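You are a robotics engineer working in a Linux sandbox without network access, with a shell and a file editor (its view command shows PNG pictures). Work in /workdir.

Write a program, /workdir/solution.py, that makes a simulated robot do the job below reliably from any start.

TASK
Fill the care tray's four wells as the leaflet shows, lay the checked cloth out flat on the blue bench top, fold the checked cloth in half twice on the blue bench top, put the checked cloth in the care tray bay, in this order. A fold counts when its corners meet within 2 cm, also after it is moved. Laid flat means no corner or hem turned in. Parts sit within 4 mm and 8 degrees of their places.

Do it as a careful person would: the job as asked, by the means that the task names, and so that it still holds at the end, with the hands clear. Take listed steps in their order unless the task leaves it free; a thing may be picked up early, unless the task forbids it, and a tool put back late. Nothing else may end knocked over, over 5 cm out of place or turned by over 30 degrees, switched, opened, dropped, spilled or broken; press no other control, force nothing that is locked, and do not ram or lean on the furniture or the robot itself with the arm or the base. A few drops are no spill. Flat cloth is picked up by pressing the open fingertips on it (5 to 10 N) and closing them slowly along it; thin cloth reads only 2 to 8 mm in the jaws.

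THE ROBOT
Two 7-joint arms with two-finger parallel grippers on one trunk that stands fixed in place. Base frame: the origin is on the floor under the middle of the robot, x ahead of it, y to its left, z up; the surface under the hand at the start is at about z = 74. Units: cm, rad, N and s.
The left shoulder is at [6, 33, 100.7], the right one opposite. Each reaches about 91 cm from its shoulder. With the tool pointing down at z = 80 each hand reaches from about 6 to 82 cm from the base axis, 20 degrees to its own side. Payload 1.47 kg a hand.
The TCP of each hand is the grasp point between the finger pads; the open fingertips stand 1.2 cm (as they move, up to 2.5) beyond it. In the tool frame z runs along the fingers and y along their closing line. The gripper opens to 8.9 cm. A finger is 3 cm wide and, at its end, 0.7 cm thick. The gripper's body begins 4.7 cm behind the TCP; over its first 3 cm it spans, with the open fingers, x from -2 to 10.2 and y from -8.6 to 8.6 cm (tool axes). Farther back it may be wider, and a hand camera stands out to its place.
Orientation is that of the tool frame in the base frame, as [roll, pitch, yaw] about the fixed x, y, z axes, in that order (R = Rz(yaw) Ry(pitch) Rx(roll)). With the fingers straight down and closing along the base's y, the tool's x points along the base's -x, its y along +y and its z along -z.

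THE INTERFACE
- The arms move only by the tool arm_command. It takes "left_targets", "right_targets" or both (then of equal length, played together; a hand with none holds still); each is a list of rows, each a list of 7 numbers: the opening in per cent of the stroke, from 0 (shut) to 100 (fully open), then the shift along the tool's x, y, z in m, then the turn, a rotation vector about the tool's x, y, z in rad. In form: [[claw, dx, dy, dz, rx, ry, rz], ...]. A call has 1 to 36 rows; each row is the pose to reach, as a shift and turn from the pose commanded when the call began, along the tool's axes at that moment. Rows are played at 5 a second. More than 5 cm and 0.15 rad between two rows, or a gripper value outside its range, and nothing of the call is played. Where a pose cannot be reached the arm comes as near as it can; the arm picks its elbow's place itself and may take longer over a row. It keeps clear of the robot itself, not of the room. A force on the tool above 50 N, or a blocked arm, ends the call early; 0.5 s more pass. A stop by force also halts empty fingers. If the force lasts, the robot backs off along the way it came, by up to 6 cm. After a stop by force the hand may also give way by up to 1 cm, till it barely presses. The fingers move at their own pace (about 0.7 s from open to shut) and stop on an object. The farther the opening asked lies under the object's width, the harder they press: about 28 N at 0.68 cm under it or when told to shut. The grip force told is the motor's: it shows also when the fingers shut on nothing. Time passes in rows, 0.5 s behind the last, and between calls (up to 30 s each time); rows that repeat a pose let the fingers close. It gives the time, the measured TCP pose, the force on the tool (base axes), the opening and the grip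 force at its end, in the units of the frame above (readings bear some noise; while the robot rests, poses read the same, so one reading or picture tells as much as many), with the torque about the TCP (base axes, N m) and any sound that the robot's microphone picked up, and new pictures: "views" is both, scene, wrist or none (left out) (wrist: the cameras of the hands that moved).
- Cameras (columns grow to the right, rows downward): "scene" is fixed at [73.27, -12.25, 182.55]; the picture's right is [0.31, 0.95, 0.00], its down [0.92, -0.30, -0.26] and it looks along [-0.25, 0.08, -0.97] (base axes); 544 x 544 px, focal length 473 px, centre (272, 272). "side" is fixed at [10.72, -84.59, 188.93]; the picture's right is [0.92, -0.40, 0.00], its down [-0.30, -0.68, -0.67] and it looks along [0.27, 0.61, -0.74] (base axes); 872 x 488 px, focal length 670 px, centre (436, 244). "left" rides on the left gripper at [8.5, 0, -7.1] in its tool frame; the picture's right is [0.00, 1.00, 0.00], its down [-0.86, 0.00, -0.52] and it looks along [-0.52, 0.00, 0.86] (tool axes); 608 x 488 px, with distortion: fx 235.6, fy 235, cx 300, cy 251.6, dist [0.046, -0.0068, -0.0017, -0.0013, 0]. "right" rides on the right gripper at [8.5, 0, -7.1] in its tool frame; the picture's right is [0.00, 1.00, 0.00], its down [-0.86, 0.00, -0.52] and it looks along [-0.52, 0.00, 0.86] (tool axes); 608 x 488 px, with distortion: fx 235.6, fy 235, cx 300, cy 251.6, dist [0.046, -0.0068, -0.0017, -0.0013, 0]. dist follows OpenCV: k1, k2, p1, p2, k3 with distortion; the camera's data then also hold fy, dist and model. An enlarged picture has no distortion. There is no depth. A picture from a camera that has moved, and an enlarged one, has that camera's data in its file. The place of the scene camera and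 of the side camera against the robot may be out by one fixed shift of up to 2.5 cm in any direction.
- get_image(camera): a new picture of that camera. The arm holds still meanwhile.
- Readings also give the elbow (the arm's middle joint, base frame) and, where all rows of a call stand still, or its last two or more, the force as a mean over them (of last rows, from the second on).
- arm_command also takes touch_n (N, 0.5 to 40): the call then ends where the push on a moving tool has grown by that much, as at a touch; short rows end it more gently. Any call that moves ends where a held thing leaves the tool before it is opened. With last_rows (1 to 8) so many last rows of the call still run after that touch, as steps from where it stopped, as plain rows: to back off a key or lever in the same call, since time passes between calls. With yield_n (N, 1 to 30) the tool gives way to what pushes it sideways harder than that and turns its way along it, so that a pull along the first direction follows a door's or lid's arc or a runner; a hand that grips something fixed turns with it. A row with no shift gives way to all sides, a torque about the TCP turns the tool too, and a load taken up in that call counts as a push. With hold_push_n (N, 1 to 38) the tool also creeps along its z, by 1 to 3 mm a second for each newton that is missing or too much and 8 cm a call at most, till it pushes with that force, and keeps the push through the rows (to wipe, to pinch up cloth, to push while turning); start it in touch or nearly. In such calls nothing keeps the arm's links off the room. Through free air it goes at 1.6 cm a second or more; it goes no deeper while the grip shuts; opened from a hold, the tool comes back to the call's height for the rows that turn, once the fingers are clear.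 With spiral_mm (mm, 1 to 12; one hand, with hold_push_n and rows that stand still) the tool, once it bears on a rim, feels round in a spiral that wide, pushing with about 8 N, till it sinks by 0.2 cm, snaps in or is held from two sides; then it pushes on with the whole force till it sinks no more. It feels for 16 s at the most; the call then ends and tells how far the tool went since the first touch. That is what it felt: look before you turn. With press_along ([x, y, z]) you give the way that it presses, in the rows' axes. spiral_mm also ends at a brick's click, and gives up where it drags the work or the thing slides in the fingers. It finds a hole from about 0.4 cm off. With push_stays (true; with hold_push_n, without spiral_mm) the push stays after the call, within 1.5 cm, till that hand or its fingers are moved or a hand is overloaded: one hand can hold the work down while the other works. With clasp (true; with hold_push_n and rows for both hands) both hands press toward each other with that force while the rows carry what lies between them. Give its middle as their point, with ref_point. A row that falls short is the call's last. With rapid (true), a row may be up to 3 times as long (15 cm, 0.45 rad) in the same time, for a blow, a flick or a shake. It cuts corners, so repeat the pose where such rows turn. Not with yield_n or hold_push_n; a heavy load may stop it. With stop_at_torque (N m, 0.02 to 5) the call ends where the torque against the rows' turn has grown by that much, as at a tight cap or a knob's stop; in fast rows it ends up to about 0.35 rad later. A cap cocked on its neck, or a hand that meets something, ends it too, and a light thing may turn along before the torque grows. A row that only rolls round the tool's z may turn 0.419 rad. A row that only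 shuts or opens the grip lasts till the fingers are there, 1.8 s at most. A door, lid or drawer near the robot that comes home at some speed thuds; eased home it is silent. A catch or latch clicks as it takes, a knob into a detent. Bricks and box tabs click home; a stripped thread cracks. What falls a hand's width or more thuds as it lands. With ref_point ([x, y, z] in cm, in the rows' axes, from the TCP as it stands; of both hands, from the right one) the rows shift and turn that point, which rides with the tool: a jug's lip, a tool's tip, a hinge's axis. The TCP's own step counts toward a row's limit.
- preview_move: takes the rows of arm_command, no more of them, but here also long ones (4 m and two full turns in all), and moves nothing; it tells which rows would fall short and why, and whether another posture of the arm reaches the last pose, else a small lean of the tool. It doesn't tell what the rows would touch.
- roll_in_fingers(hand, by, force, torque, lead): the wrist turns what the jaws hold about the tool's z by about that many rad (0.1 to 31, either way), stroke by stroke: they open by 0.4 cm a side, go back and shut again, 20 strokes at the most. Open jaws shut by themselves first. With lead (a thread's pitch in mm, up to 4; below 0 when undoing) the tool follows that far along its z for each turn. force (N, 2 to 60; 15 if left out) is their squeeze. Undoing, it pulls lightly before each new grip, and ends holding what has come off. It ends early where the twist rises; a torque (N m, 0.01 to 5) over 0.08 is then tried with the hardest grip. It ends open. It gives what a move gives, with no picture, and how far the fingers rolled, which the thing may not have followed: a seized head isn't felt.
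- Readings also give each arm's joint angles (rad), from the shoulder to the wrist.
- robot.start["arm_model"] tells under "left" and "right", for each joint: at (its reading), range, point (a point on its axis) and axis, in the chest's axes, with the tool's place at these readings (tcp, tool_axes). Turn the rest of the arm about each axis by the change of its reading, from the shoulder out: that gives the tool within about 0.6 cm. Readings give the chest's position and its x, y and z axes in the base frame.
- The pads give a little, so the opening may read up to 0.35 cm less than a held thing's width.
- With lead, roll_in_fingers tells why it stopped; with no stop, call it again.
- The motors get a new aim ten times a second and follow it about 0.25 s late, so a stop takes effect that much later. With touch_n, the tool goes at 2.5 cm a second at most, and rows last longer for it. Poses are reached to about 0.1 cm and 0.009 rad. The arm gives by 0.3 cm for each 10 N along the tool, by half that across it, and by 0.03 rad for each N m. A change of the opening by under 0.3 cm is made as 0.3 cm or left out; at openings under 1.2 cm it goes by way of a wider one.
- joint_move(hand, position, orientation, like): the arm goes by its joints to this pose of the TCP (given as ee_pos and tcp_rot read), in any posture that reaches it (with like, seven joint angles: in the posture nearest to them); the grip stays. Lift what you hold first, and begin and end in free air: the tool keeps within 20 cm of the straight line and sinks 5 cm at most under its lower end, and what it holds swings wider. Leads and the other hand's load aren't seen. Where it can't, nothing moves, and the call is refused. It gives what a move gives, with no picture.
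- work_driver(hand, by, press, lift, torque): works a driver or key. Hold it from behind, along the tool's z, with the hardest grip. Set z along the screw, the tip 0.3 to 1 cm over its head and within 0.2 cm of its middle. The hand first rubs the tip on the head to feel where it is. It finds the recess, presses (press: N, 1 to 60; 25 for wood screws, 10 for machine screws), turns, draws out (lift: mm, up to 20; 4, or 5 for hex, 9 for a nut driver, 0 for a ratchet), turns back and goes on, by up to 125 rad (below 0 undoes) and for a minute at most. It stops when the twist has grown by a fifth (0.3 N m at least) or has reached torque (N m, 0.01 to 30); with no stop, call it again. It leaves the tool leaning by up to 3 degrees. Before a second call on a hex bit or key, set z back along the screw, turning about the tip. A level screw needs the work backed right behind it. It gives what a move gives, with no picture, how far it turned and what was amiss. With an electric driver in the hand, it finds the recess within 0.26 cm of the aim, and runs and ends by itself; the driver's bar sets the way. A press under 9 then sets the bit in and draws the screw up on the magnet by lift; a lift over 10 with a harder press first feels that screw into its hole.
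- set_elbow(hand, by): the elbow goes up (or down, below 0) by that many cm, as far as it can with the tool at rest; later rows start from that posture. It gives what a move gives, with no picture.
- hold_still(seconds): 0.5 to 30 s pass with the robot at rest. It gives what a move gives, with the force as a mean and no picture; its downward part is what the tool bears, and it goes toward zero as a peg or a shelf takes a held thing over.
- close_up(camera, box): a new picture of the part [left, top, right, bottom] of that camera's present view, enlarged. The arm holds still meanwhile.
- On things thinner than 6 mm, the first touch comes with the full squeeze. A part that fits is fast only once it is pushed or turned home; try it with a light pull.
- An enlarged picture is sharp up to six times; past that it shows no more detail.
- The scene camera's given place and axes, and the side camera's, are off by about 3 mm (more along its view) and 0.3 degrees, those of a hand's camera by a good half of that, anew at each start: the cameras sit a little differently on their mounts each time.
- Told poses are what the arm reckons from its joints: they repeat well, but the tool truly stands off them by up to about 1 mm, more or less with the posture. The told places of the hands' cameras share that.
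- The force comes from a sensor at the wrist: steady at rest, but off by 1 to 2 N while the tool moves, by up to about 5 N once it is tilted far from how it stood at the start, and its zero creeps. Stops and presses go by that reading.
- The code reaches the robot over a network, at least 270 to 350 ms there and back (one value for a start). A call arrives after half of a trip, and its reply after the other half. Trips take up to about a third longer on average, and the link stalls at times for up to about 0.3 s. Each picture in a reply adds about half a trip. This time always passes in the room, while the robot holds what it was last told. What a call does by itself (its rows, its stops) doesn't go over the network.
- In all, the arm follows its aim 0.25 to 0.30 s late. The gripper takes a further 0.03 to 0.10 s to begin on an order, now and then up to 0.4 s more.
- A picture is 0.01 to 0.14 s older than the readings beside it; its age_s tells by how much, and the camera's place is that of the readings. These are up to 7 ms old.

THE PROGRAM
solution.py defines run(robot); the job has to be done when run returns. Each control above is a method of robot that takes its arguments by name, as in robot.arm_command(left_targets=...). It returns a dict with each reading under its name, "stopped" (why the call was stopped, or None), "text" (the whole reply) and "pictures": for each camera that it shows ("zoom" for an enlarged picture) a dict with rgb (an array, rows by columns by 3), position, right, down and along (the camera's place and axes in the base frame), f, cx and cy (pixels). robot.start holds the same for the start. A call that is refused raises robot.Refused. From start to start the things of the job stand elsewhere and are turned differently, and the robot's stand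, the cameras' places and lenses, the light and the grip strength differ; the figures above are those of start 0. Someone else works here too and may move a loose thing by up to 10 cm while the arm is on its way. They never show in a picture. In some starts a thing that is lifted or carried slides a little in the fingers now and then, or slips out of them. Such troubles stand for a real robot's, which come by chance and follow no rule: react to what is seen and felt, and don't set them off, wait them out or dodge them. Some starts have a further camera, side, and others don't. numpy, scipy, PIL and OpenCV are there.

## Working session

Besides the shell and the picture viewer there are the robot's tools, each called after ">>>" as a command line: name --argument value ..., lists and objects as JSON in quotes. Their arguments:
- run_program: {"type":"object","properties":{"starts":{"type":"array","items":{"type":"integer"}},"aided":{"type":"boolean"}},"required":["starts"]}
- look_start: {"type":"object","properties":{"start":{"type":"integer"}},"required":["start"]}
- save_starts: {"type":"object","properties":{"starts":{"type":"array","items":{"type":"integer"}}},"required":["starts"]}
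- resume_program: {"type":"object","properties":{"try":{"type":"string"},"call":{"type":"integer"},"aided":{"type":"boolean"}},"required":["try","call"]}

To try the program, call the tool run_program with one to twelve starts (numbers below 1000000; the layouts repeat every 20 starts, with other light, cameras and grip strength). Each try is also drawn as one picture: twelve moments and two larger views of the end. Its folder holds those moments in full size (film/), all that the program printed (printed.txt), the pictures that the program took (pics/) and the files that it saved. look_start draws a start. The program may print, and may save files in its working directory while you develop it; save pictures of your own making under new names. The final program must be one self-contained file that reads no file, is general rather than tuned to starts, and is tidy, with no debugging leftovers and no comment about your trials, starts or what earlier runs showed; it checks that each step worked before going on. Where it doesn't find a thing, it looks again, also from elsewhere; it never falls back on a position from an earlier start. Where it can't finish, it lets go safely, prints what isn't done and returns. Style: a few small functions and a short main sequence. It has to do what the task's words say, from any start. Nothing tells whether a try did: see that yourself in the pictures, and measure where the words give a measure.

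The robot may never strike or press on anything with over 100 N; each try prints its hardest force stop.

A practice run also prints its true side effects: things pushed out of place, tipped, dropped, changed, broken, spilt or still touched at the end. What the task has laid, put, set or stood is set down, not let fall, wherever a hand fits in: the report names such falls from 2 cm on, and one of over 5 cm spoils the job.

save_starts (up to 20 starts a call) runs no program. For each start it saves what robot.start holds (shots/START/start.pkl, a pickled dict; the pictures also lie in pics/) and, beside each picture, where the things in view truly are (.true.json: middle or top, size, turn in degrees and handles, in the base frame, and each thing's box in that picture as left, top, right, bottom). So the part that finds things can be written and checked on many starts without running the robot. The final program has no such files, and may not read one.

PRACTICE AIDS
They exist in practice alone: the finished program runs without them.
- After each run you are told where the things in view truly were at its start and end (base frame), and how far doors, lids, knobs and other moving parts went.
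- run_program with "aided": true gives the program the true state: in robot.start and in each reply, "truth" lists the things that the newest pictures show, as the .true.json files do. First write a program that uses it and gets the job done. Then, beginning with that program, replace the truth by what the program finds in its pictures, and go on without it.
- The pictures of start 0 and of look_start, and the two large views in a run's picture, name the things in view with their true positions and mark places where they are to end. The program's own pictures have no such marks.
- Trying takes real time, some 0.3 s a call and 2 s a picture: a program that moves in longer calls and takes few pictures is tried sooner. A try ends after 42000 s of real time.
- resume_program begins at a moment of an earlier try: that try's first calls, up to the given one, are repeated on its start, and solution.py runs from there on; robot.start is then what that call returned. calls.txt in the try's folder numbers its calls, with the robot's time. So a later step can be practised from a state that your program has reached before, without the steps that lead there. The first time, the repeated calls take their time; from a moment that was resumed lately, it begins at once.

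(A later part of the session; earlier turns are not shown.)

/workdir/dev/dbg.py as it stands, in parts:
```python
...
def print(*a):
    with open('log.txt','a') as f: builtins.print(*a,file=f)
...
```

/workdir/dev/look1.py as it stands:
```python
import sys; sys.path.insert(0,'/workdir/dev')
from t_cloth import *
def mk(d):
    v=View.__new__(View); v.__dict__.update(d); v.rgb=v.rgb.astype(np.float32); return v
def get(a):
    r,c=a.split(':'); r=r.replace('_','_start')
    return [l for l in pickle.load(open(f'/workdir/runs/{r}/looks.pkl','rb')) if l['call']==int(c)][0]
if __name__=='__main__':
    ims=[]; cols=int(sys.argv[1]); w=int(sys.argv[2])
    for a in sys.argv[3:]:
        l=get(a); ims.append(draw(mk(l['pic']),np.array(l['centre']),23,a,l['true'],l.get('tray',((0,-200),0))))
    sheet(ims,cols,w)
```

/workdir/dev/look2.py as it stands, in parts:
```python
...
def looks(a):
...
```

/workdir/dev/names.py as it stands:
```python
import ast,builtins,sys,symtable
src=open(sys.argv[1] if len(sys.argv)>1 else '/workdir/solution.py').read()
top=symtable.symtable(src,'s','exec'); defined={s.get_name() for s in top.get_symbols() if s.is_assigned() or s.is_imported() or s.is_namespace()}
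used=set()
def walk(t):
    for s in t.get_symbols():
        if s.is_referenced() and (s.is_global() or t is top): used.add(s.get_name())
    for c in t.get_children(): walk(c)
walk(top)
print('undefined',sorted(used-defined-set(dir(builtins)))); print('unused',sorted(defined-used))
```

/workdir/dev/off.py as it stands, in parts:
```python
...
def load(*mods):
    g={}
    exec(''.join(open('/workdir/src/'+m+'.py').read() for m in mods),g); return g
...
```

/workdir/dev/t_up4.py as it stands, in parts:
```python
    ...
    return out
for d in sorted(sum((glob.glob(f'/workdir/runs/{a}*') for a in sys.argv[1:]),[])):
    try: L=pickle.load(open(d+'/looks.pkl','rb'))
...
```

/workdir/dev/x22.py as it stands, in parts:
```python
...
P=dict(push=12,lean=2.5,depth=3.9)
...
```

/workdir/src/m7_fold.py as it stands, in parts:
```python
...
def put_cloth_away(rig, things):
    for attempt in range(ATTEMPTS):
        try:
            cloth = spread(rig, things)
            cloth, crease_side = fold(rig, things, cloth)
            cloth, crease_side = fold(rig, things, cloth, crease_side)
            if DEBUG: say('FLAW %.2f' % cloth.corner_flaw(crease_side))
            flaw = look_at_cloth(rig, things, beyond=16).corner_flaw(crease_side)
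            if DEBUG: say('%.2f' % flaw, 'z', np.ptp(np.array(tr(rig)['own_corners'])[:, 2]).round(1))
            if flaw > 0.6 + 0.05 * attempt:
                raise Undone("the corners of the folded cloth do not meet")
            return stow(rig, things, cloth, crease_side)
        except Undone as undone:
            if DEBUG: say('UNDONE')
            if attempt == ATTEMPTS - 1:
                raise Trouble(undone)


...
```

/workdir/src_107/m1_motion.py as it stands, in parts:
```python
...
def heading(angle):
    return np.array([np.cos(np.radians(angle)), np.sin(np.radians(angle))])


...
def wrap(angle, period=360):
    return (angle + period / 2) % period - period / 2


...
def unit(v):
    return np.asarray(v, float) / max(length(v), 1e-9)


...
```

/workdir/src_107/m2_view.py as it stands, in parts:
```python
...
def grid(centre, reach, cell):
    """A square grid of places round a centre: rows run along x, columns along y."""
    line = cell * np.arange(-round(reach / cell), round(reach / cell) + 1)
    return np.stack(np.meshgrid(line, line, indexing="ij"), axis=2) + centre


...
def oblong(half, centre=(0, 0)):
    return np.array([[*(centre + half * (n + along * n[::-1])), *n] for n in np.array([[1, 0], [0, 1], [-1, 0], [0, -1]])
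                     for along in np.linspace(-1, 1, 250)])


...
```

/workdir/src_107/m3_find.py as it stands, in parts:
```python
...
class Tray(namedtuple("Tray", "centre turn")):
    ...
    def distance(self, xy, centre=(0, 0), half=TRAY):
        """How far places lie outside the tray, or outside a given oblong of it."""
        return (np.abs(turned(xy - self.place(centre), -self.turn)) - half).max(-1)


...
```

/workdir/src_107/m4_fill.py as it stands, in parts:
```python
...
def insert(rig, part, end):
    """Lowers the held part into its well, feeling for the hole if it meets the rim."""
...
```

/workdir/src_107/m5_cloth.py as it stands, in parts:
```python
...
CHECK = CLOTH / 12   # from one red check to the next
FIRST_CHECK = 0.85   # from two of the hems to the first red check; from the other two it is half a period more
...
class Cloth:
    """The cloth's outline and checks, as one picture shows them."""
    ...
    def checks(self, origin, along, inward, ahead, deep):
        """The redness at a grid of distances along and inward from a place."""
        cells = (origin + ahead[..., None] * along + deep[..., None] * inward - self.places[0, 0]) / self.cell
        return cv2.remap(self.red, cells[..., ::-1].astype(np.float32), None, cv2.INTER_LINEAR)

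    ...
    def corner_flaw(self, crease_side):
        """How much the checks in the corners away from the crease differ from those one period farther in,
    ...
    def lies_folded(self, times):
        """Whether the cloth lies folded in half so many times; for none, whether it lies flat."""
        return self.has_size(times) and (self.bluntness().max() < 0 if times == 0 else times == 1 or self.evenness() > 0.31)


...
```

View /workdir/view/a.png

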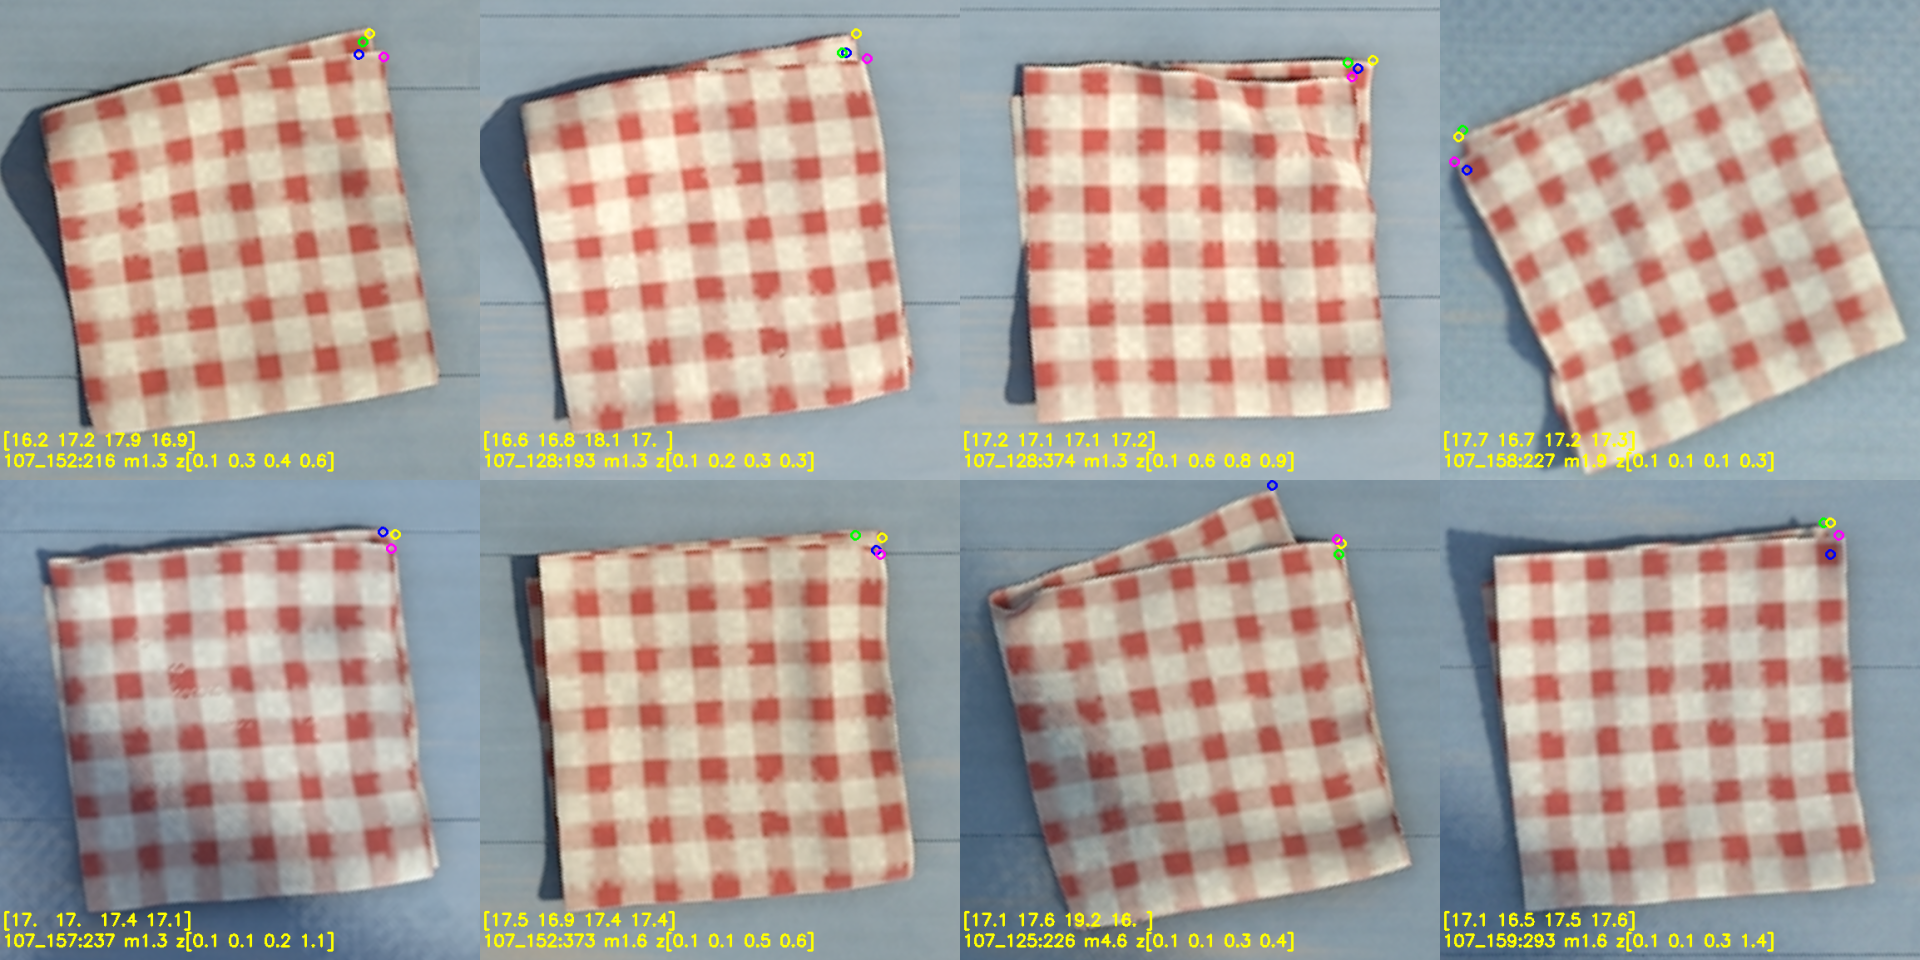

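```bash
cd /workdir && cat > dev/t_up5.py <<'EOF'
import sys; sys.path.insert(0,'/workdir/dev')
from look1 import *
import glob
def C(l):
    tray=Tray(np.array(l['tray'][0]),l['tray'][1]); c=Cloth(mk(l['pic']),grid(np.array(l['centre']),20,.1),tray,0); c.bay=tray.distance(c.centre)<0; return c
def flaw(cl,lo,w,other=None):
    co=cl.oblong()[0]; u,v=np.meshgrid(*[np.arange(lo,lo+w,.1)]*2); F=[]
    for i in np.argsort(co@heading(270 if cl.bay else 195))[:2]:
        s=unit(co[i-1]-co[i]),unit(co[i-3]-co[i]); a=cl.checks(co[i],*s,u,v)
        b=other.checks(co[i],*s,u,v) if other else cl.checks(co[i],*s,u+CHECK,v+CHECK)
        F.append(np.abs(a-b)[u+v<2*lo+w-.05].mean())
    return max(F)/cl.red[cl.depth>1].std()
R=[];P=[]
for d in sorted(sum((glob.glob(f'/workdir/runs/{a}*') for a in sys.argv[1:]),[])):
    try: L=pickle.load(open(d+'/looks.pkl','rb'))
    except Exception: continue
    prev=None
    for l in L:
        k=l['true']; m=spatial.distance.pdist(k).max()
        if not(0<m<5 and 'tray' in l): continue
        cl=C(l)
        if not cl.lies_folded(2): continue
        tag=(np.ptp(k[:,2]),m,spatial.distance.pdist(k[:,:2]).max(),d[-12:].split('/')[-1].replace('start','')+':%d'%l['call']+('bay' if cl.bay else ''))
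        if prev and np.abs(prev[0]-k).max()<.11: P.append((flaw(cl,.3,3,prev[1]),flaw(cl,.6,3,prev[1]),flaw(cl,.3,5,prev[1]),*tag))
        else: prev=k,cl; R.append((flaw(cl,.9,2.4),flaw(cl,1.1,1.8),flaw(cl,1.25,1.5),flaw(cl,1.4,1.5),cl.oblong()[1].max(),*tag))
for r in sorted(R,key=lambda r:-r[2])[:26]: print('%.2f %.2f %.2f %.2f g%.1f z%.1f m%.1f/%.1f %s'%r)
print([r[-1]+' %.2f'%r[2] for r in sorted(R,key=lambda r:-r[2])[26:] if r[6]>2.05],len(R))
for r in sorted(P,key=lambda r:-r[0])[:12]: print('%.2f %.2f %.2f z%.1f m%.1f/%.1f %s'%r)
EOF
python3 dev/t_up5.py 064 084 096 103 105 106 107
```

```text
1.38 1.63 1.63 1.26 g1.0 z0.7 m3.1/3.0 084_93:367
0.89 1.03 1.21 1.44 g0.4 z0.5 m1.1/1.1 107_154:232bay
0.98 1.15 1.13 0.87 g0.9 z1.9 m3.1/2.7 084_101:357bay
0.96 0.95 1.00 0.96 g1.0 z1.8 m2.6/2.3 084_101:343
0.60 0.68 0.77 0.75 g0.7 z0.6 m3.4/3.4 084_98:235
0.93 0.73 0.75 0.88 g1.2 z0.7 m1.6/1.6 064_84:286
0.92 0.78 0.70 0.71 g1.5 z1.3 m2.1/2.1 064_85:266bay
0.53 0.59 0.69 0.73 g0.6 z1.0 m1.3/0.9 107_157:235
0.53 0.61 0.66 0.65 g0.9 z1.0 m1.3/0.9 107_153:247bay
0.52 0.58 0.65 0.62 g0.9 z1.3 m2.0/1.7 084_95:477bay
0.68 0.67 0.63 0.48 g1.5 z0.5 m2.6/2.5 103_138:412
0.44 0.50 0.62 0.63 g0.6 z0.2 m1.3/1.3 107_128:191
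0.41 0.52 0.60 0.55 g0.5 z0.7 m1.4/1.3 096_105:225
0.47 0.52 0.55 0.47 g0.6 z0.8 m1.1/0.8 064_80:248bay
0.51 0.54 0.55 0.57 g1.2 z1.0 m2.9/2.7 084_96:229
0.96 0.77 0.54 0.38 g1.7 z1.3 m3.2/2.9 084_96:244bay
0.40 0.47 0.54 0.48 g0.5 z0.7 m1.1/0.8 103_119:226bay
0.44 0.45 0.51 0.60 g0.9 z0.6 m1.6/1.6 064_89:192
0.40 0.44 0.51 0.51 g0.9 z1.2 m1.4/1.1 096_113:402bay
0.54 0.51 0.50 0.51 g0.6 z1.7 m2.2/2.2 084_101:328
0.53 0.50 0.49 0.45 g0.9 z0.6 m1.3/1.2 096_105:244bay
0.72 0.56 0.49 0.64 g0.6 z0.5 m1.3/1.3 107_152:214
0.48 0.48 0.48 0.54 g0.8 z0.3 m2.2/2.2 084_103:226
0.34 0.38 0.48 0.54 g0.5 z1.3 m3.5/3.5 084_92:173
0.44 0.49 0.48 0.36 g0.9 z0.5 m1.9/1.9 096_116:429
0.37 0.41 0.47 0.59 g0.9 z0.9 m4.0/4.0 096_109:498
['106_149:41 0.40', '084_98:249bay 0.38', '084_95:462 0.36', '084_92:187bay 0.35', '064_85:247 0.30', '064_90:506 0.23', '103_123:342 0.23', '105_149:70bay 0.21', '064_91:194 0.18', '105_149:41 0.15'] 104
0.62 0.54 0.70 z0.5 m1.3/1.3 107_152:216
0.59 0.36 0.54 z0.9 m1.5/1.3 107_153:232
0.46 0.53 0.55 z0.2 m1.3/1.3 107_128:193
0.41 0.37 0.30 z0.4 m1.7/1.7 107_130:212
0.37 0.32 0.37 z0.4 m1.8/1.8 107_156:195
0.35 0.31 0.28 z2.5 m3.4/2.3 106_149:47
0.35 0.27 0.33 z1.3 m1.6/1.5 107_159:293
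0.34 0.33 0.44 z0.3 m1.4/1.4 107_154:218
0.33 0.32 0.29 z1.0 m1.3/0.9 107_157:237
0.33 0.26 0.25 z0.4 m1.2/1.1 107_125:351
0.32 0.30 0.32 z0.5 m1.6/1.5 107_152:373
0.27 0.28 0.24 z0.2 m1.9/1.9 107_158:227
```

```bash
cd /workdir && cat > dev/t_up6.py <<'EOF'
import sys; sys.path.insert(0,'/workdir/dev')
from look1 import *
import glob,os
def C(l):
    tray=Tray(np.array(l['tray'][0]),l['tray'][1]); c=Cloth(mk(l['pic']),grid(np.array(l['centre']),16,.1),tray,0); c.bay=tray.distance(c.centre)<0; return c
def data():
  if os.path.exists('/tmp/f2.pkl'):
    D=pickle.load(open('/tmp/f2.pkl','rb'))
  else:
    D=[]
    for d in sorted(sum((glob.glob(f'/workdir/runs/{a}*') for a in sys.argv[1:]),[])):
      try: L=pickle.load(open(d+'/looks.pkl','rb'))
      except Exception: continue
      for l in L:
        k=l['true']; m=spatial.distance.pdist(k).max()
        if not(0<m<5 and 'tray' in l): continue
        cl=C(l)
        if not cl.lies_folded(2): continue
        if D and np.abs(D[-1][1]-k).max()<.11: D.pop()
        D.append((cl.__dict__,k,d[-12:].split('/')[-1].replace('start','')+':%d'%l['call']+('bay' if cl.bay else '')))
    pickle.dump(D,open('/tmp/f2.pkl','wb'))
  for d,k,n in D:
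    cl=Cloth.__new__(Cloth); cl.__dict__.update(d); yield cl,k,n
def short(self,lim=.5,lo=.25):
    corners,out=self.oblong()[0],[]
    u,v=np.meshgrid(*[np.arange(0,CHECK,CHECK/24)]*2); sd=self.red[self.depth>1].std()
    for i in np.argsort(corners@heading(270 if self.bay else 195))[:2]:
        s=unit(corners[i-1]-corners[i]),unit(corners[i-3]-corners[i])
        P=lambda a,b: self.checks(corners[i],*s,u+a,v+b)
        inner=P(CHECK,CHECK)
        d=[wrap(np.angle(np.mean(inner*np.exp(2j*np.pi*(w-FIRST_CHECK)/CHECK)))*CHECK/2/np.pi-.4,CHECK/2)+.4 for w in (u,v)]
        ok=[np.hypot(a,b) for a in (d[0],d[0]+CHECK/2) for b in (d[1],d[1]+CHECK/2) if np.abs(P(max(a,.2)+lo,max(b,.2)+lo)-P(max(a,.2)+lo+CHECK,max(b,.2)+lo+CHECK))[u+v<2.5].mean()<lim*sd]
        out.append(min(ok,default=3))
    return max(out)
if __name__=='__main__':
  R=[(short(cl),short(cl,.6),cl.corner_flaw(270 if cl.bay else 195),cl.oblong()[1].max(),np.ptp(k[:,2]),spatial.distance.pdist(k).max(),spatial.distance.pdist(k[:,:2]).max(),n) for cl,k,n in data()]
  R.sort(key=lambda r:-r[0])
  for r in R[:34]: print('%.2f %.2f f%.2f g%.1f z%.1f m%.1f/%.1f %s'%r)
  print([r[-1]+' %.2f'%r[0] for r in R[34:] if r[5]>2.05],len(R))
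EOF
python3 dev/t_up6.py 064 084 096 103 105 106 107
```

```text
3.00 3.00 f1.24 g1.2 z0.7 m1.6/1.6 064_84:286
3.00 3.00 f0.82 g1.5 z1.3 m2.1/2.1 064_85:266bay
3.00 2.21 f0.86 g0.9 z1.9 m3.1/2.7 084_101:359bay
3.00 2.19 f1.44 g1.7 z1.3 m3.2/2.9 084_96:246bay
3.00 1.54 f1.04 g0.7 z0.8 m1.3/1.3 107_128:376
3.00 0.48 f0.51 g0.4 z0.5 m1.1/1.1 107_154:232bay
2.69 2.69 f1.32 g1.0 z0.7 m3.1/3.0 084_93:369
2.24 2.24 f1.16 g1.4 z0.5 m3.1/3.1 084_92:187bay
1.98 1.98 f0.98 g1.0 z1.8 m2.6/2.3 084_101:343
1.98 1.98 f1.09 g1.5 z1.1 m2.6/2.4 084_98:249bay
1.90 0.64 f0.52 g0.5 z1.0 m1.3/0.9 107_157:237
1.89 1.89 f0.95 g0.6 z0.5 m1.3/1.3 107_152:218
1.86 1.86 f1.07 g0.7 z2.5 m3.4/2.3 106_149:47
1.72 0.48 f0.61 g0.6 z1.7 m2.2/2.2 084_101:328
1.67 1.67 f0.92 g1.5 z0.5 m2.6/2.5 103_138:412
1.65 0.50 f0.68 g0.4 z2.4 m2.9/1.9 105_149:55
1.61 1.08 f0.51 g0.7 z0.6 m3.4/3.4 084_98:235
1.61 1.61 f0.89 g1.3 z1.0 m2.9/2.7 084_96:229
1.60 0.79 f0.69 g0.7 z0.2 m1.3/1.3 107_128:195
1.50 1.50 f0.79 g0.7 z0.2 m1.9/1.9 107_158:229
1.44 0.83 f0.53 g0.9 z0.5 m1.9/1.9 096_116:429
1.41 0.18 f0.57 g0.9 z0.6 m1.3/1.2 096_105:244bay
1.36 1.36 f1.26 g0.6 z0.7 m1.7/1.6 064_84:270
1.34 1.34 f0.45 g1.1 z0.5 m1.6/1.5 107_152:373
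1.20 1.20 f0.86 g1.1 z1.6 m2.4/2.1 103_123:342
1.11 1.11 f0.14 g0.4 z0.5 m1.0/1.0 107_178:216bay
1.09 1.09 f0.12 g0.3 z0.5 m1.1/1.1 064_82:248bay
1.05 1.05 f0.29 g0.2 z2.5 m3.1/2.1 105_149:70bay
1.05 1.05 f0.15 g0.5 z0.5 m1.3/1.3 096_116:444bay
1.01 1.01 f0.53 g0.9 z1.2 m1.4/1.1 096_113:402bay
0.98 0.98 f0.28 g0.3 z0.9 m1.0/0.6 107_157:252bay
0.97 0.97 f0.55 g0.8 z0.6 m1.4/1.4 096_110:305
0.88 0.88 f0.27 g0.6 z0.4 m1.2/1.2 084_99:207bay
0.83 0.83 f0.51 g1.0 z0.6 m1.6/1.6 064_89:192
['084_103:226 0.63', '064_91:194 0.56', '084_92:173 0.55', '096_109:498 0.49', '084_95:462 0.48', '064_85:247 0.45', '064_90:506 0.39'] 104
```

```bash
cd /workdir && sed -i 's/0.6 + 0.05 \* attempt/0.6 + 0.12 * attempt/' src/m7_fold.py && for n in 155 157 158; do echo == $n; grep -B9 "FOLD2 FAILED" runs/107_start$n/log.txt | grep "pinch\|doubled\|STOP" | sed 's/ q .*//' | cut -c1-150; done; grep -h "STOP\|SHORT" runs/107_start155/log.txt | cut -c1-110 | grep -v "touch\|push on" | head; grep -A1 "LOOK call 533" runs/107_start158/log.txt | cut -c1-330; python3 dev/look1.py 6 320 107_155:{76,188,473,490} 107_157:{197,214} 107_158:{378,395,533} 107_125:205 107_128:{461,472}
```

```text
== 155
   pinch left [53.2, 17.6, 0.1, 119.8, 0.0, -0.2, -0.3] F [-0.4, -0.1, 0.7] open 0.24 ff 22.6
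== 157
   pinch left [49.8, 15.4, 0.2, 119.0, 0.0, 0.2, -0.2] F [-0.7, -0.8, 2.6] open 0.24 ff 7.7
== 158
   pinch right [44.7, -1.7, 0.2, -120.5, 0.0, -0.2, 0.4] F [1.3, 0.2, 2.2] open 0.23 ff 28.0
   STOP call 17 t=48.5 stopped in row 6 (right hand): the force on the tool changed by as much as was asked; t
   STOP call 32 t=75.0 stopped in row 4 (right hand): the force on the tool changed by as much as was asked; t
   STOP call 48 t=119.0 stopped in row 6 (right hand): the force on the tool changed by as much as was asked; 
   STOP call 63 t=145.3 stopped in row 6 (right hand): the force on the tool changed by as much as was asked; 
   STOP call 101 t=244.3 stopped in row 11 (right hand): the force on the tool changed by as much as was asked
   STOP call 198 t=502.8 stopped in row 3 (right hand): the force on the tool changed by as much as was asked;
LOOK call 533 t 1447.3 area 51.5 true 0.52 [[37.0, 19.7, 74.5], [66.0, 2.6, 74.6], [66.8, 1.8, 74.2], [37.7, 19.1, 74.1]] sides [17.  33.4 16.6 34.9] gaps [0.2 0.1 0.8 0.3] mism 1.1 34.8 blunt [-0.7 -1.  -0.2 -0.8] even 0.41
UNDONE
```

View /workdir/view/a.png

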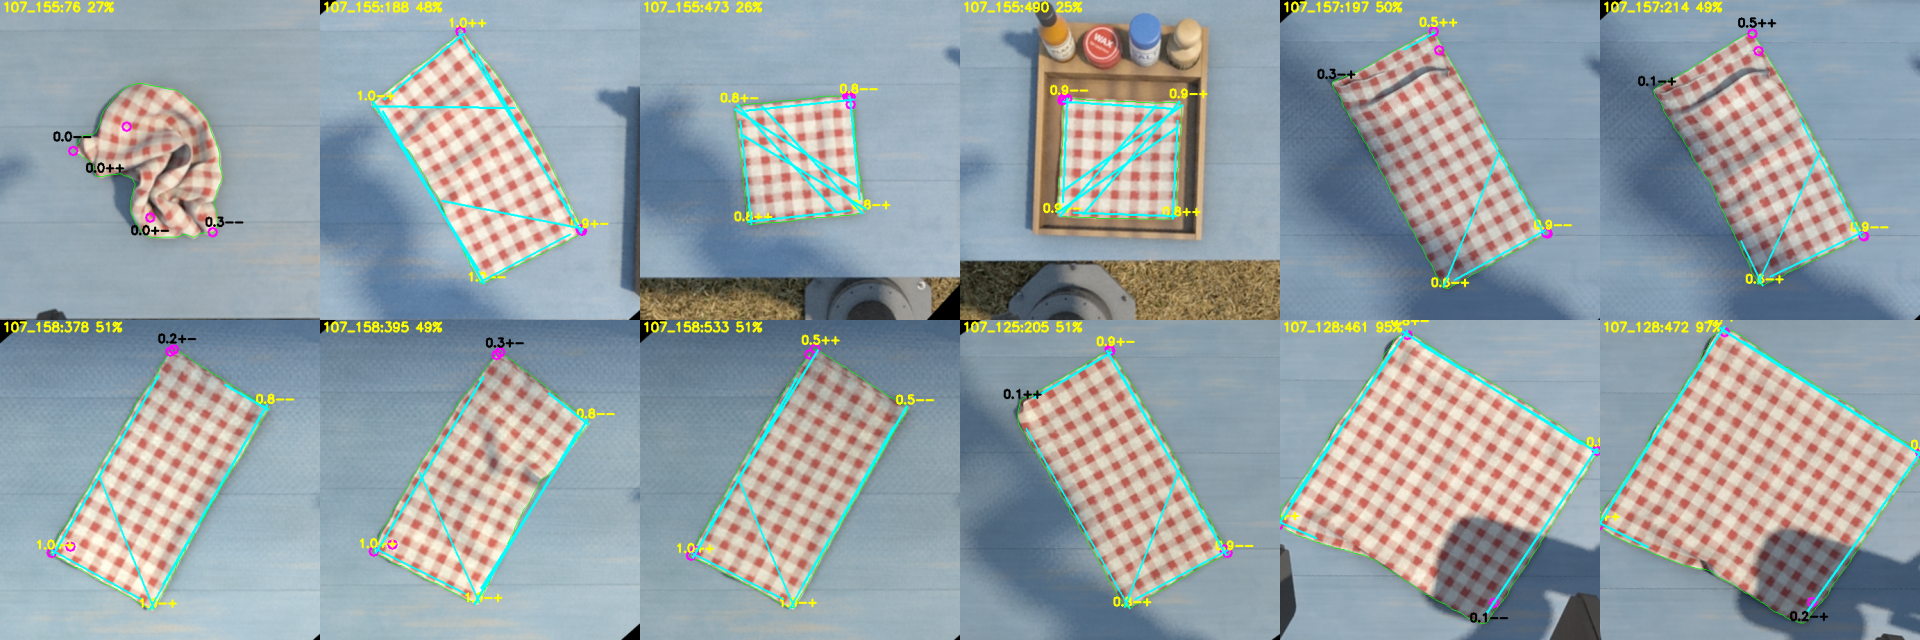

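```bash
cd /workdir && cat dev/t_f3.py; python3 dev/t_f3.py 096 103 107 | cut -c1-150; grep "TRUE\|measure" runs/107_start155/log.txt | tail -14 | tr '\n' ';' | cut -c1-900; grep -B3 -A3 "stow right" runs/107_start155/log.txt | cut -c1-200
```

```text
import sys,re,glob,numpy as np
np.set_printoptions(precision=1,suppress=True,linewidth=200)
for f in sorted(sum((glob.glob(f'/workdir/runs/{a}*/log.txt') for a in sys.argv[1:]),[])):
    L=open(f).read().split('\n'); hang=None; dbl=[]; pre=None
    for i,l in enumerate(L):
        if l.startswith('LOOK'): pre=l; dbl=[]
        if ' doubled ' in l: dbl.append((l.split()[1][0],eval(re.search(r'(\[.*?\])',l).group(1)),float(re.search(r'open ([-\d.]+)',l).group(1))))
        if 'hang t' in l: hang=np.array(eval(re.search(r'corners (\[\[.*\]\])',l).group(1)))
        if l.startswith('FOLD2'):
            k0=np.array(eval(re.search(r'true \S+ (\[\[.*?\]\])',pre).group(1)))
            s='%s %s '%(f.split('/')[-2],re.search(r'call (\d+)',pre).group(1))+' '.join('%s z%.1f ln%s o%.2f'%(h,s[2],np.round(s[5:]).tolist(),o) for h,s,o in dbl)+' pre '+re.search(r'mism (\S+)',pre).group(1)
            if 'FAILED' in l or len(dbl)<2: print(s,'FAILED'); continue
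            k=np.array(eval(L[i+1].split('z ')[1])); d=float(l.split()[1]); u=np.array([np.cos(np.radians(d)),np.sin(np.radians(d))])
            a=hang[:,:2]@u; a-=a.mean()
            low=[0,1] if a[:2].sum()>0 else [2,3]
            alt=[0,3] if a[[0,3]].sum()>0 else [1,2]
            if a[alt].sum()>a[low].sum(): low=alt
            up=[j for j in range(4) if j not in low]
            b=max(low,key=lambda j:k[j,0]); il=sum(low)-b
            t=[j for j in up if (j-b)%2][0]; iu=sum(up)-t; o=[b,il,iu,t]
            out=np.array(dbl[1][1][:2])-dbl[0][1][:2]; out/=np.linalg.norm(out); al=k0[b,:2]-k0[t,:2]; al/=np.linalg.norm(al)
            mid=lambda i,j:(k0[i,:2]+k0[j,:2])/2
            h=np.array(dbl[1][1][:2])
            print(s,'| inset out/in %.1f %.1f'%((mid(b,t)-h)@out,(mid(il,iu)-h)@out),'off out/in %.1f %.1f'%((mid(b,t)-h)@al,(mid(il,iu)-h)@al),'| D %.1f %.1f'%(hang[b,2]-hang[il,2],hang[t,2]-hang[iu,2]),'B %.1f'%(k[b,0]-k[il,0]))
096_start105 204 l z7.5 ln[-0.0, 0.0] o0.43 r z1.2 ln[-10.0, 17.0] o0.53 pre 0.4 | inset out/in 2.0 1.7 off out/in -0.2 0.0 | D 0.5 0.5 B 0.8
096_start106 168 r z7.4 ln[-0.0, -0.0] o0.41 l z1.3 ln[-10.0, -17.0] o0.52 pre 0.6 | inset out/in 2.3 2.1 off out/in 0.2 0.5 | D 0.4 0.4 B 0.8
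096_start107 189 r z7.4 ln[0.0, 0.0] o0.57 l z1.3 ln[-10.0, -17.0] o0.57 pre 0.2 | inset out/in 2.3 2.1 off out/in -0.1 -0.1 | D 0.1 0.7 B 0.6
096_start108 244 l z7.3 ln[-0.0, 0.0] o0.39 r z1.2 ln[-10.0, 17.0] o0.45 pre 0.5 | inset out/in 2.1 1.8 off out/in -0.4 -0.1 | D 1.6 1.1 B 1.9
096_start109 299 l z7.4 ln[-0.0, -0.0] o0.40 r z1.2 ln[-10.0, 17.0] o0.40 pre 0.2 | inset out/in 1.6 1.6 off out/in 0.1 -0.0 | D 0.6 3.6 B 1.2
096_start109 477 l z7.5 ln[-0.0, -0.0] o0.40 r z1.1 ln[-10.0, 17.0] o0.36 pre 0.8 | inset out/in 2.0 2.1 off out/in -0.5 0.0 | D 1.6 2.3 B 3.1
096_start110 284 l z7.4 ln[0.0, 0.0] o0.40 r z1.2 ln[-10.0, 17.0] o0.47 pre 0.8 | inset out/in 2.0 1.6 off out/in 0.6 0.1 | D 0.5 1.0 B 1.0
096_start111 174 l z7.5 ln[0.0, 0.0] o0.41 r z1.2 ln[-10.0, 17.0] o0.51 pre 0.4 | inset out/in 2.2 1.9 off out/in -0.2 -0.3 | D 0.4 1.2 B 1.2
096_start112 169 l z7.5 ln[-0.0, 0.0] o0.46 r z1.1 ln[-10.0, 17.0] o0.61 pre 0.3 | inset out/in 2.0 1.8 off out/in 0.2 0.1 | D 0.3 1.0 B 0.6
096_start113 366 l z7.5 ln[-0.0, -0.0] o0.36 r z1.2 ln[-10.0, 17.0] o0.43 pre 0.3 | inset out/in 1.9 1.7 off out/in 0.4 0.5 | D 1.3 0.8 B 1.5
096_start116 287 l z7.4 ln[-0.0, 0.0] o0.24 r z1.2 ln[-10.0, 18.0] o0.88 pre 0.6 | inset out/in 2.2 1.8 off out/in 0.1 -0.4 | D 0.5 1.4 B 1.1
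096_start116 408 l z7.5 ln[-0.0, -0.0] o0.44 r z1.2 ln[-10.0, 17.0] o0.44 pre 0.7 | inset out/in 1.9 1.6 off out/in -0.3 -0.5 | D 0.8 1.2 B 1.4
096_start118 232 r z7.4 ln[-0.0, -0.0] o0.47 l z1.2 ln[-10.0, -17.0] o0.44 pre 0.9 | inset out/in 2.0 1.6 off out/in -0.1 0.2 | D 0.9 0.9 B 1.0
096_start118 411 r z7.4 ln[-0.0, -0.0] o0.40 l z1.2 ln[-10.0, -17.0] o0.40 pre 0.7 | inset out/in 1.8 1.8 off out/in 0.2 -0.4 | D 0.1 2.8 B 0.5
103_start114 200 r z7.5 ln[-0.0, -0.0] o0.41 l z1.2 ln[-10.0, -17.0] o0.48 pre 0.4 | inset out/in 3.0 2.9 off out/in -0.4 -0.2 | D 0.8 0.9 B 1.3
103_start115 204 l z7.4 ln[-0.0, -0.0] o0.43 r z1.2 ln[-10.0, 17.0] o0.68 pre 0.4 | inset out/in 3.0 2.7 off out/in 0.0 -0.2 | D -0.1 1.1 B 0.5
103_start117 198 l z7.4 ln[-0.0, 0.0] o0.39 r z1.2 ln[-10.0, 17.0] o0.84 pre 0.2 | inset out/in 2.8 2.8 off out/in 0.3 0.1 | D 0.4 0.9 B 0.6
103_start119 191 l z7.5 ln[-0.0, 0.0] o0.40 r z1.2 ln[-10.0, 17.0] o0.48 pre 0.3 | inset out/in 3.2 3.1 off out/in 0.1 0.2 | D 0.5 0.9 B 0.9
103_start120 170 l z7.5 ln[-0.0, -0.0] o0.40 r z1.2 ln[-10.0, 17.0] o0.82 pre 0.5 | inset out/in 3.0 3.0 off out/in 0.3 -0.2 | D 0.4 1.3 B 0.7
103_start121 187 l z7.5 ln[0.0, 0.0] o0.40 r z1.2 ln[-10.0, 17.0] o0.43 pre 0.4 | inset out/in 2.8 2.6 off out/in -0.1 -0.2 | D 0.8 1.0 B 1.0
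103_start122 209 l z7.4 ln[-0.0, -0.0] o0.40 r z1.2 ln[-10.0, 17.0] o0.44 pre 0.3 | inset out/in 2.6 2.6 off out/in -0.2 -0.1 | D 0.9 1.1 B 0.9
103_start123 321 r z7.4 ln[-0.0, 0.0] o0.39 l z1.3 ln[-10.0, -17.0] o0.44 pre 1.1 | inset out/in 3.1 2.9 off out/in 0.6 -0.1 | D 0.7 2.8 B 1.0
103_start124 271 l z7.5 ln[-0.0, 0.0] o0.47 r z1.2 ln[-10.0, 17.0] o0.66 pre 0.6 | inset out/in 2.9 2.5 off out/in -0.0 -0.3 | D -0.1 1.0 B 0.7
103_start138 179 r z7.4 ln[-0.0, -0.0] o0.41 l z1.2 ln[-10.0, -17.0] o0.61 pre 0.6 | inset out/in 2.8 2.5 off out/in 0.1 0.2 | D 0.9 1.9 B 1.6
103_start138 391 r z7.3 ln[-0.0, -0.0] o0.41 l z1.2 ln[-10.0, -17.0] o0.64 pre 0.7 | inset out/in 2.7 2.5 off out/in 0.2 -0.3 | D 0.3 1.6 B 0.6
107_start125 205 l z7.4 ln[-0.0, 0.0] o0.37 r z1.2 ln[-10.0, 17.0] o0.48 pre 0.7 | inset out/in 2.9 2.8 off out/in 0.1 -0.4 | D -0.1 2.8 B 0.5
107_start125 328 l z7.4 ln[-0.0, 0.0] o0.39 r z1.2 ln[-10.0, 17.0] o0.53 pre 0.3 | inset out/in 2.8 2.7 off out/in -0.0 0.1 | D 0.5 0.7 B 1.1
107_start128 170 l z7.5 ln[-0.0, -0.0] o0.41 r z1.2 ln[-10.0, 17.0] o0.71 pre 0.5 | inset out/in 3.0 2.9 off out/in 0.2 -0.2 | D 0.5 1.5 B 0.1
107_start128 351 l z7.5 ln[-0.0, 0.0] o0.41 r z1.2 ln[-10.0, 18.0] o0.52 pre 1.3 | inset out/in 2.5 2.8 off out/in 0.6 -0.2 | D -0.1 1.3 B 0.5
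107_start130 189 l z7.4 ln[-0.0, 0.0] o0.44 r z1.3 ln[-10.0, 17.0] o0.48 pre 0.5 | inset out/in 3.0 2.7 off out/in -0.2 0.2 | D 1.0 0.7 B 1.7
107_start152 193 l z7.5 ln[0.0, -0.0] o0.41 r z1.2 ln[-10.0, 17.0] o0.65 pre 1.0 | inset out/in 3.0 2.7 off out/in 0.7 -0.0 | D 0.3 1.6 B 0.5
107_start152 350 l z7.5 ln[0.0, 0.0] o0.44 r z1.2 ln[-10.0, 18.0] o0.53 pre 0.9 | inset out/in 3.0 2.8 off out/in 0.8 0.0 | D 0.2 1.2 B 0.9
107_start153 209 l z7.5 ln[-0.0, 0.0] o0.38 r z1.2 ln[-10.0, 18.0] o0.59 pre 0.6 | inset out/in 2.8 2.9 off out/in -0.3 0.1 | D 0.5 1.0 B 0.9
107_start154 195 r z7.5 ln[-0.0, -0.0] o0.41 l z1.2 ln[-10.0, -17.0] o0.49 pre 0.4 | inset out/in 3.1 2.8 off out/in -0.0 -0.1 | D 0.6 0.8 B 1.4
107_start155 171  pre 0.3 FAILED
107_start155 452 l z7.4 ln[0.0, 0.0] o0.40 r z1.2 ln[-10.0, 17.0] o0.80 pre 0.6 | inset out/in 2.7 2.5 off out/in -0.5 -0.2 | D 0.8 0.6 B 1.0
107_start156 172 l z7.4 ln[-0.0, -0.0] o0.40 r z1.2 ln[-10.0, 18.0] o0.44 pre 0.5 | inset out/in 2.7 2.6 off out/in 0.0 0.2 | D 1.0 0.7 B 1.8
107_start157 197  pre 2.8 FAILED
107_start157 214 l z7.4 ln[-0.0, -0.0] o0.36 r z1.3 ln[-9.0, 18.0] o0.77 pre 2.7 | inset out/in 2.5 2.7 off out/in 1.5 0.1 | D 0.4 0.6 B 0.9
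107_start158 204 r z7.4 ln[-0.0, -0.0] o0.42 l z1.3 ln[-10.0, -17.0] o0.46 pre 0.5 | inset out/in 2.9 2.7 off out/in -0.1 -0.0 | D 1.7 1.7 B 1.8
107_start158 378  pre 2.8 FAILED
107_start159 270 l z7.5 ln[-0.0, 0.0] o0.40 r z1.2 ln[-10.0, 17.0] o0.55 pre 0.4 | inset out/in 3.1 3.1 off out/in -0.2 -0.0 | D 1.0 1.1 B 1.6
107_start178 179 r z7.5 ln[0.0, -0.0] o0.45 l z1.2 ln[-10.0, -17.0] o0.72 pre 0.2 | inset out/in 2.6 2.5 off out/in -0.1 0.0 | D 0.8 0.7 B 1.1
   measure [ 61.81 -25.41] 0.85;   measure [ 61.56 -30.7 ] 0.94;   measure [ 72.91 -33.03] 0.58;  TRUE pot brush [0.14 0.2 ] foot 77.4 tilt 0 t 143.0;   measure [ 61.57 -30.69] 0.58;   measure [ 61.57 -30.58] 0.6;   measure [ 62.21 -14.27] 0.71;   measure [ 62.22 -14.3 ] 0.83;   measure [ 61.91 -19.9 ] 0.92;   measure [ 61.93 -19.87] 0.65;   measure [ 61.82 -25.52] 0.92;   measure [ 61.82 -25.44] 0.69;   measure [ 61.52 -30.69] 0.58;   measure [ 61.58 -30.58] 0.6;
LOOK call 475 t 1180.5 area 26.8 true 0.26 [[58.9, 9.1, 74.1], [59.1, 9.3, 74.2], [59.0, 8.8, 74.3], [57.9, 8.8, 74.1]] sides [17.3 16.9 17.5 17.1] gaps [0.2 0.2 0.4 0.4] mism 1.0 1.3 blunt [-1.  -0.9
0.09 z 0.2
   pinch right [44.5, 15.8, 0.3, -83.6, 0.0, 4.1, 0.9] F [-1.7, 0.3, 5.0] open 0.6 ff 15.5 q [0.6, 0.8, 0.4, 1.6, -0.5, 0.8, 2.7]
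   stow right [47.1, -28.6, 1.9, -2.1, 0.0, 0.9, 20.2] F [0.0, 0.9, 0.0] open 0.48 ff 27.7 q [-1.4, 0.7, 1.3, 2.4, -0.6, 0.6, 0.3]
TOW 0.48
LOOK call 490 t 1223.4 area 25.9 true 0.26 [[56.1, -13.8, 74.8], [55.9, -13.7, 74.9], [56.3, -13.9, 75.2], [56.1, -14.4, 74.7]] sides [17.  16.7 16.9 17. ] gaps [0.3 0.2 0.2 0.3] mism 0.5 0.7 blunt [-
FLAW 0.09
```

```bash
cd /workdir && ls && cat final.sh && wc -l src/*.py && diff -rq src src_107
```

```text
__pycache__
dev
final.sh
last.sh
mk.sh
mont.py
pics
runs
shots
solution.py
src
src_038
src_044
src_048
src_054
src_064
src_083
src_084
src_096
src_103
src_104
src_107
start0
view
#!/bin/bash
cd /workdir
cat src/m[0-7]*.py | grep -v DEBUG | sed 's/except self.robot.Refused as e:/except self.robot.Refused:/' > solution.py
python3 dev/names.py; python3 -m py_compile solution.py && wc -l solution.py
   36 src/m0_head.py
  200 src/m1_motion.py
  106 src/m2_view.py
  225 src/m3_find.py
  247 src/m4_fill.py
  167 src/m5_cloth.py
  458 src/m6_spread.py
  161 src/m7_fold.py
 1600 total
Files src/m7_fold.py and src_107/m7_fold.py differ
```

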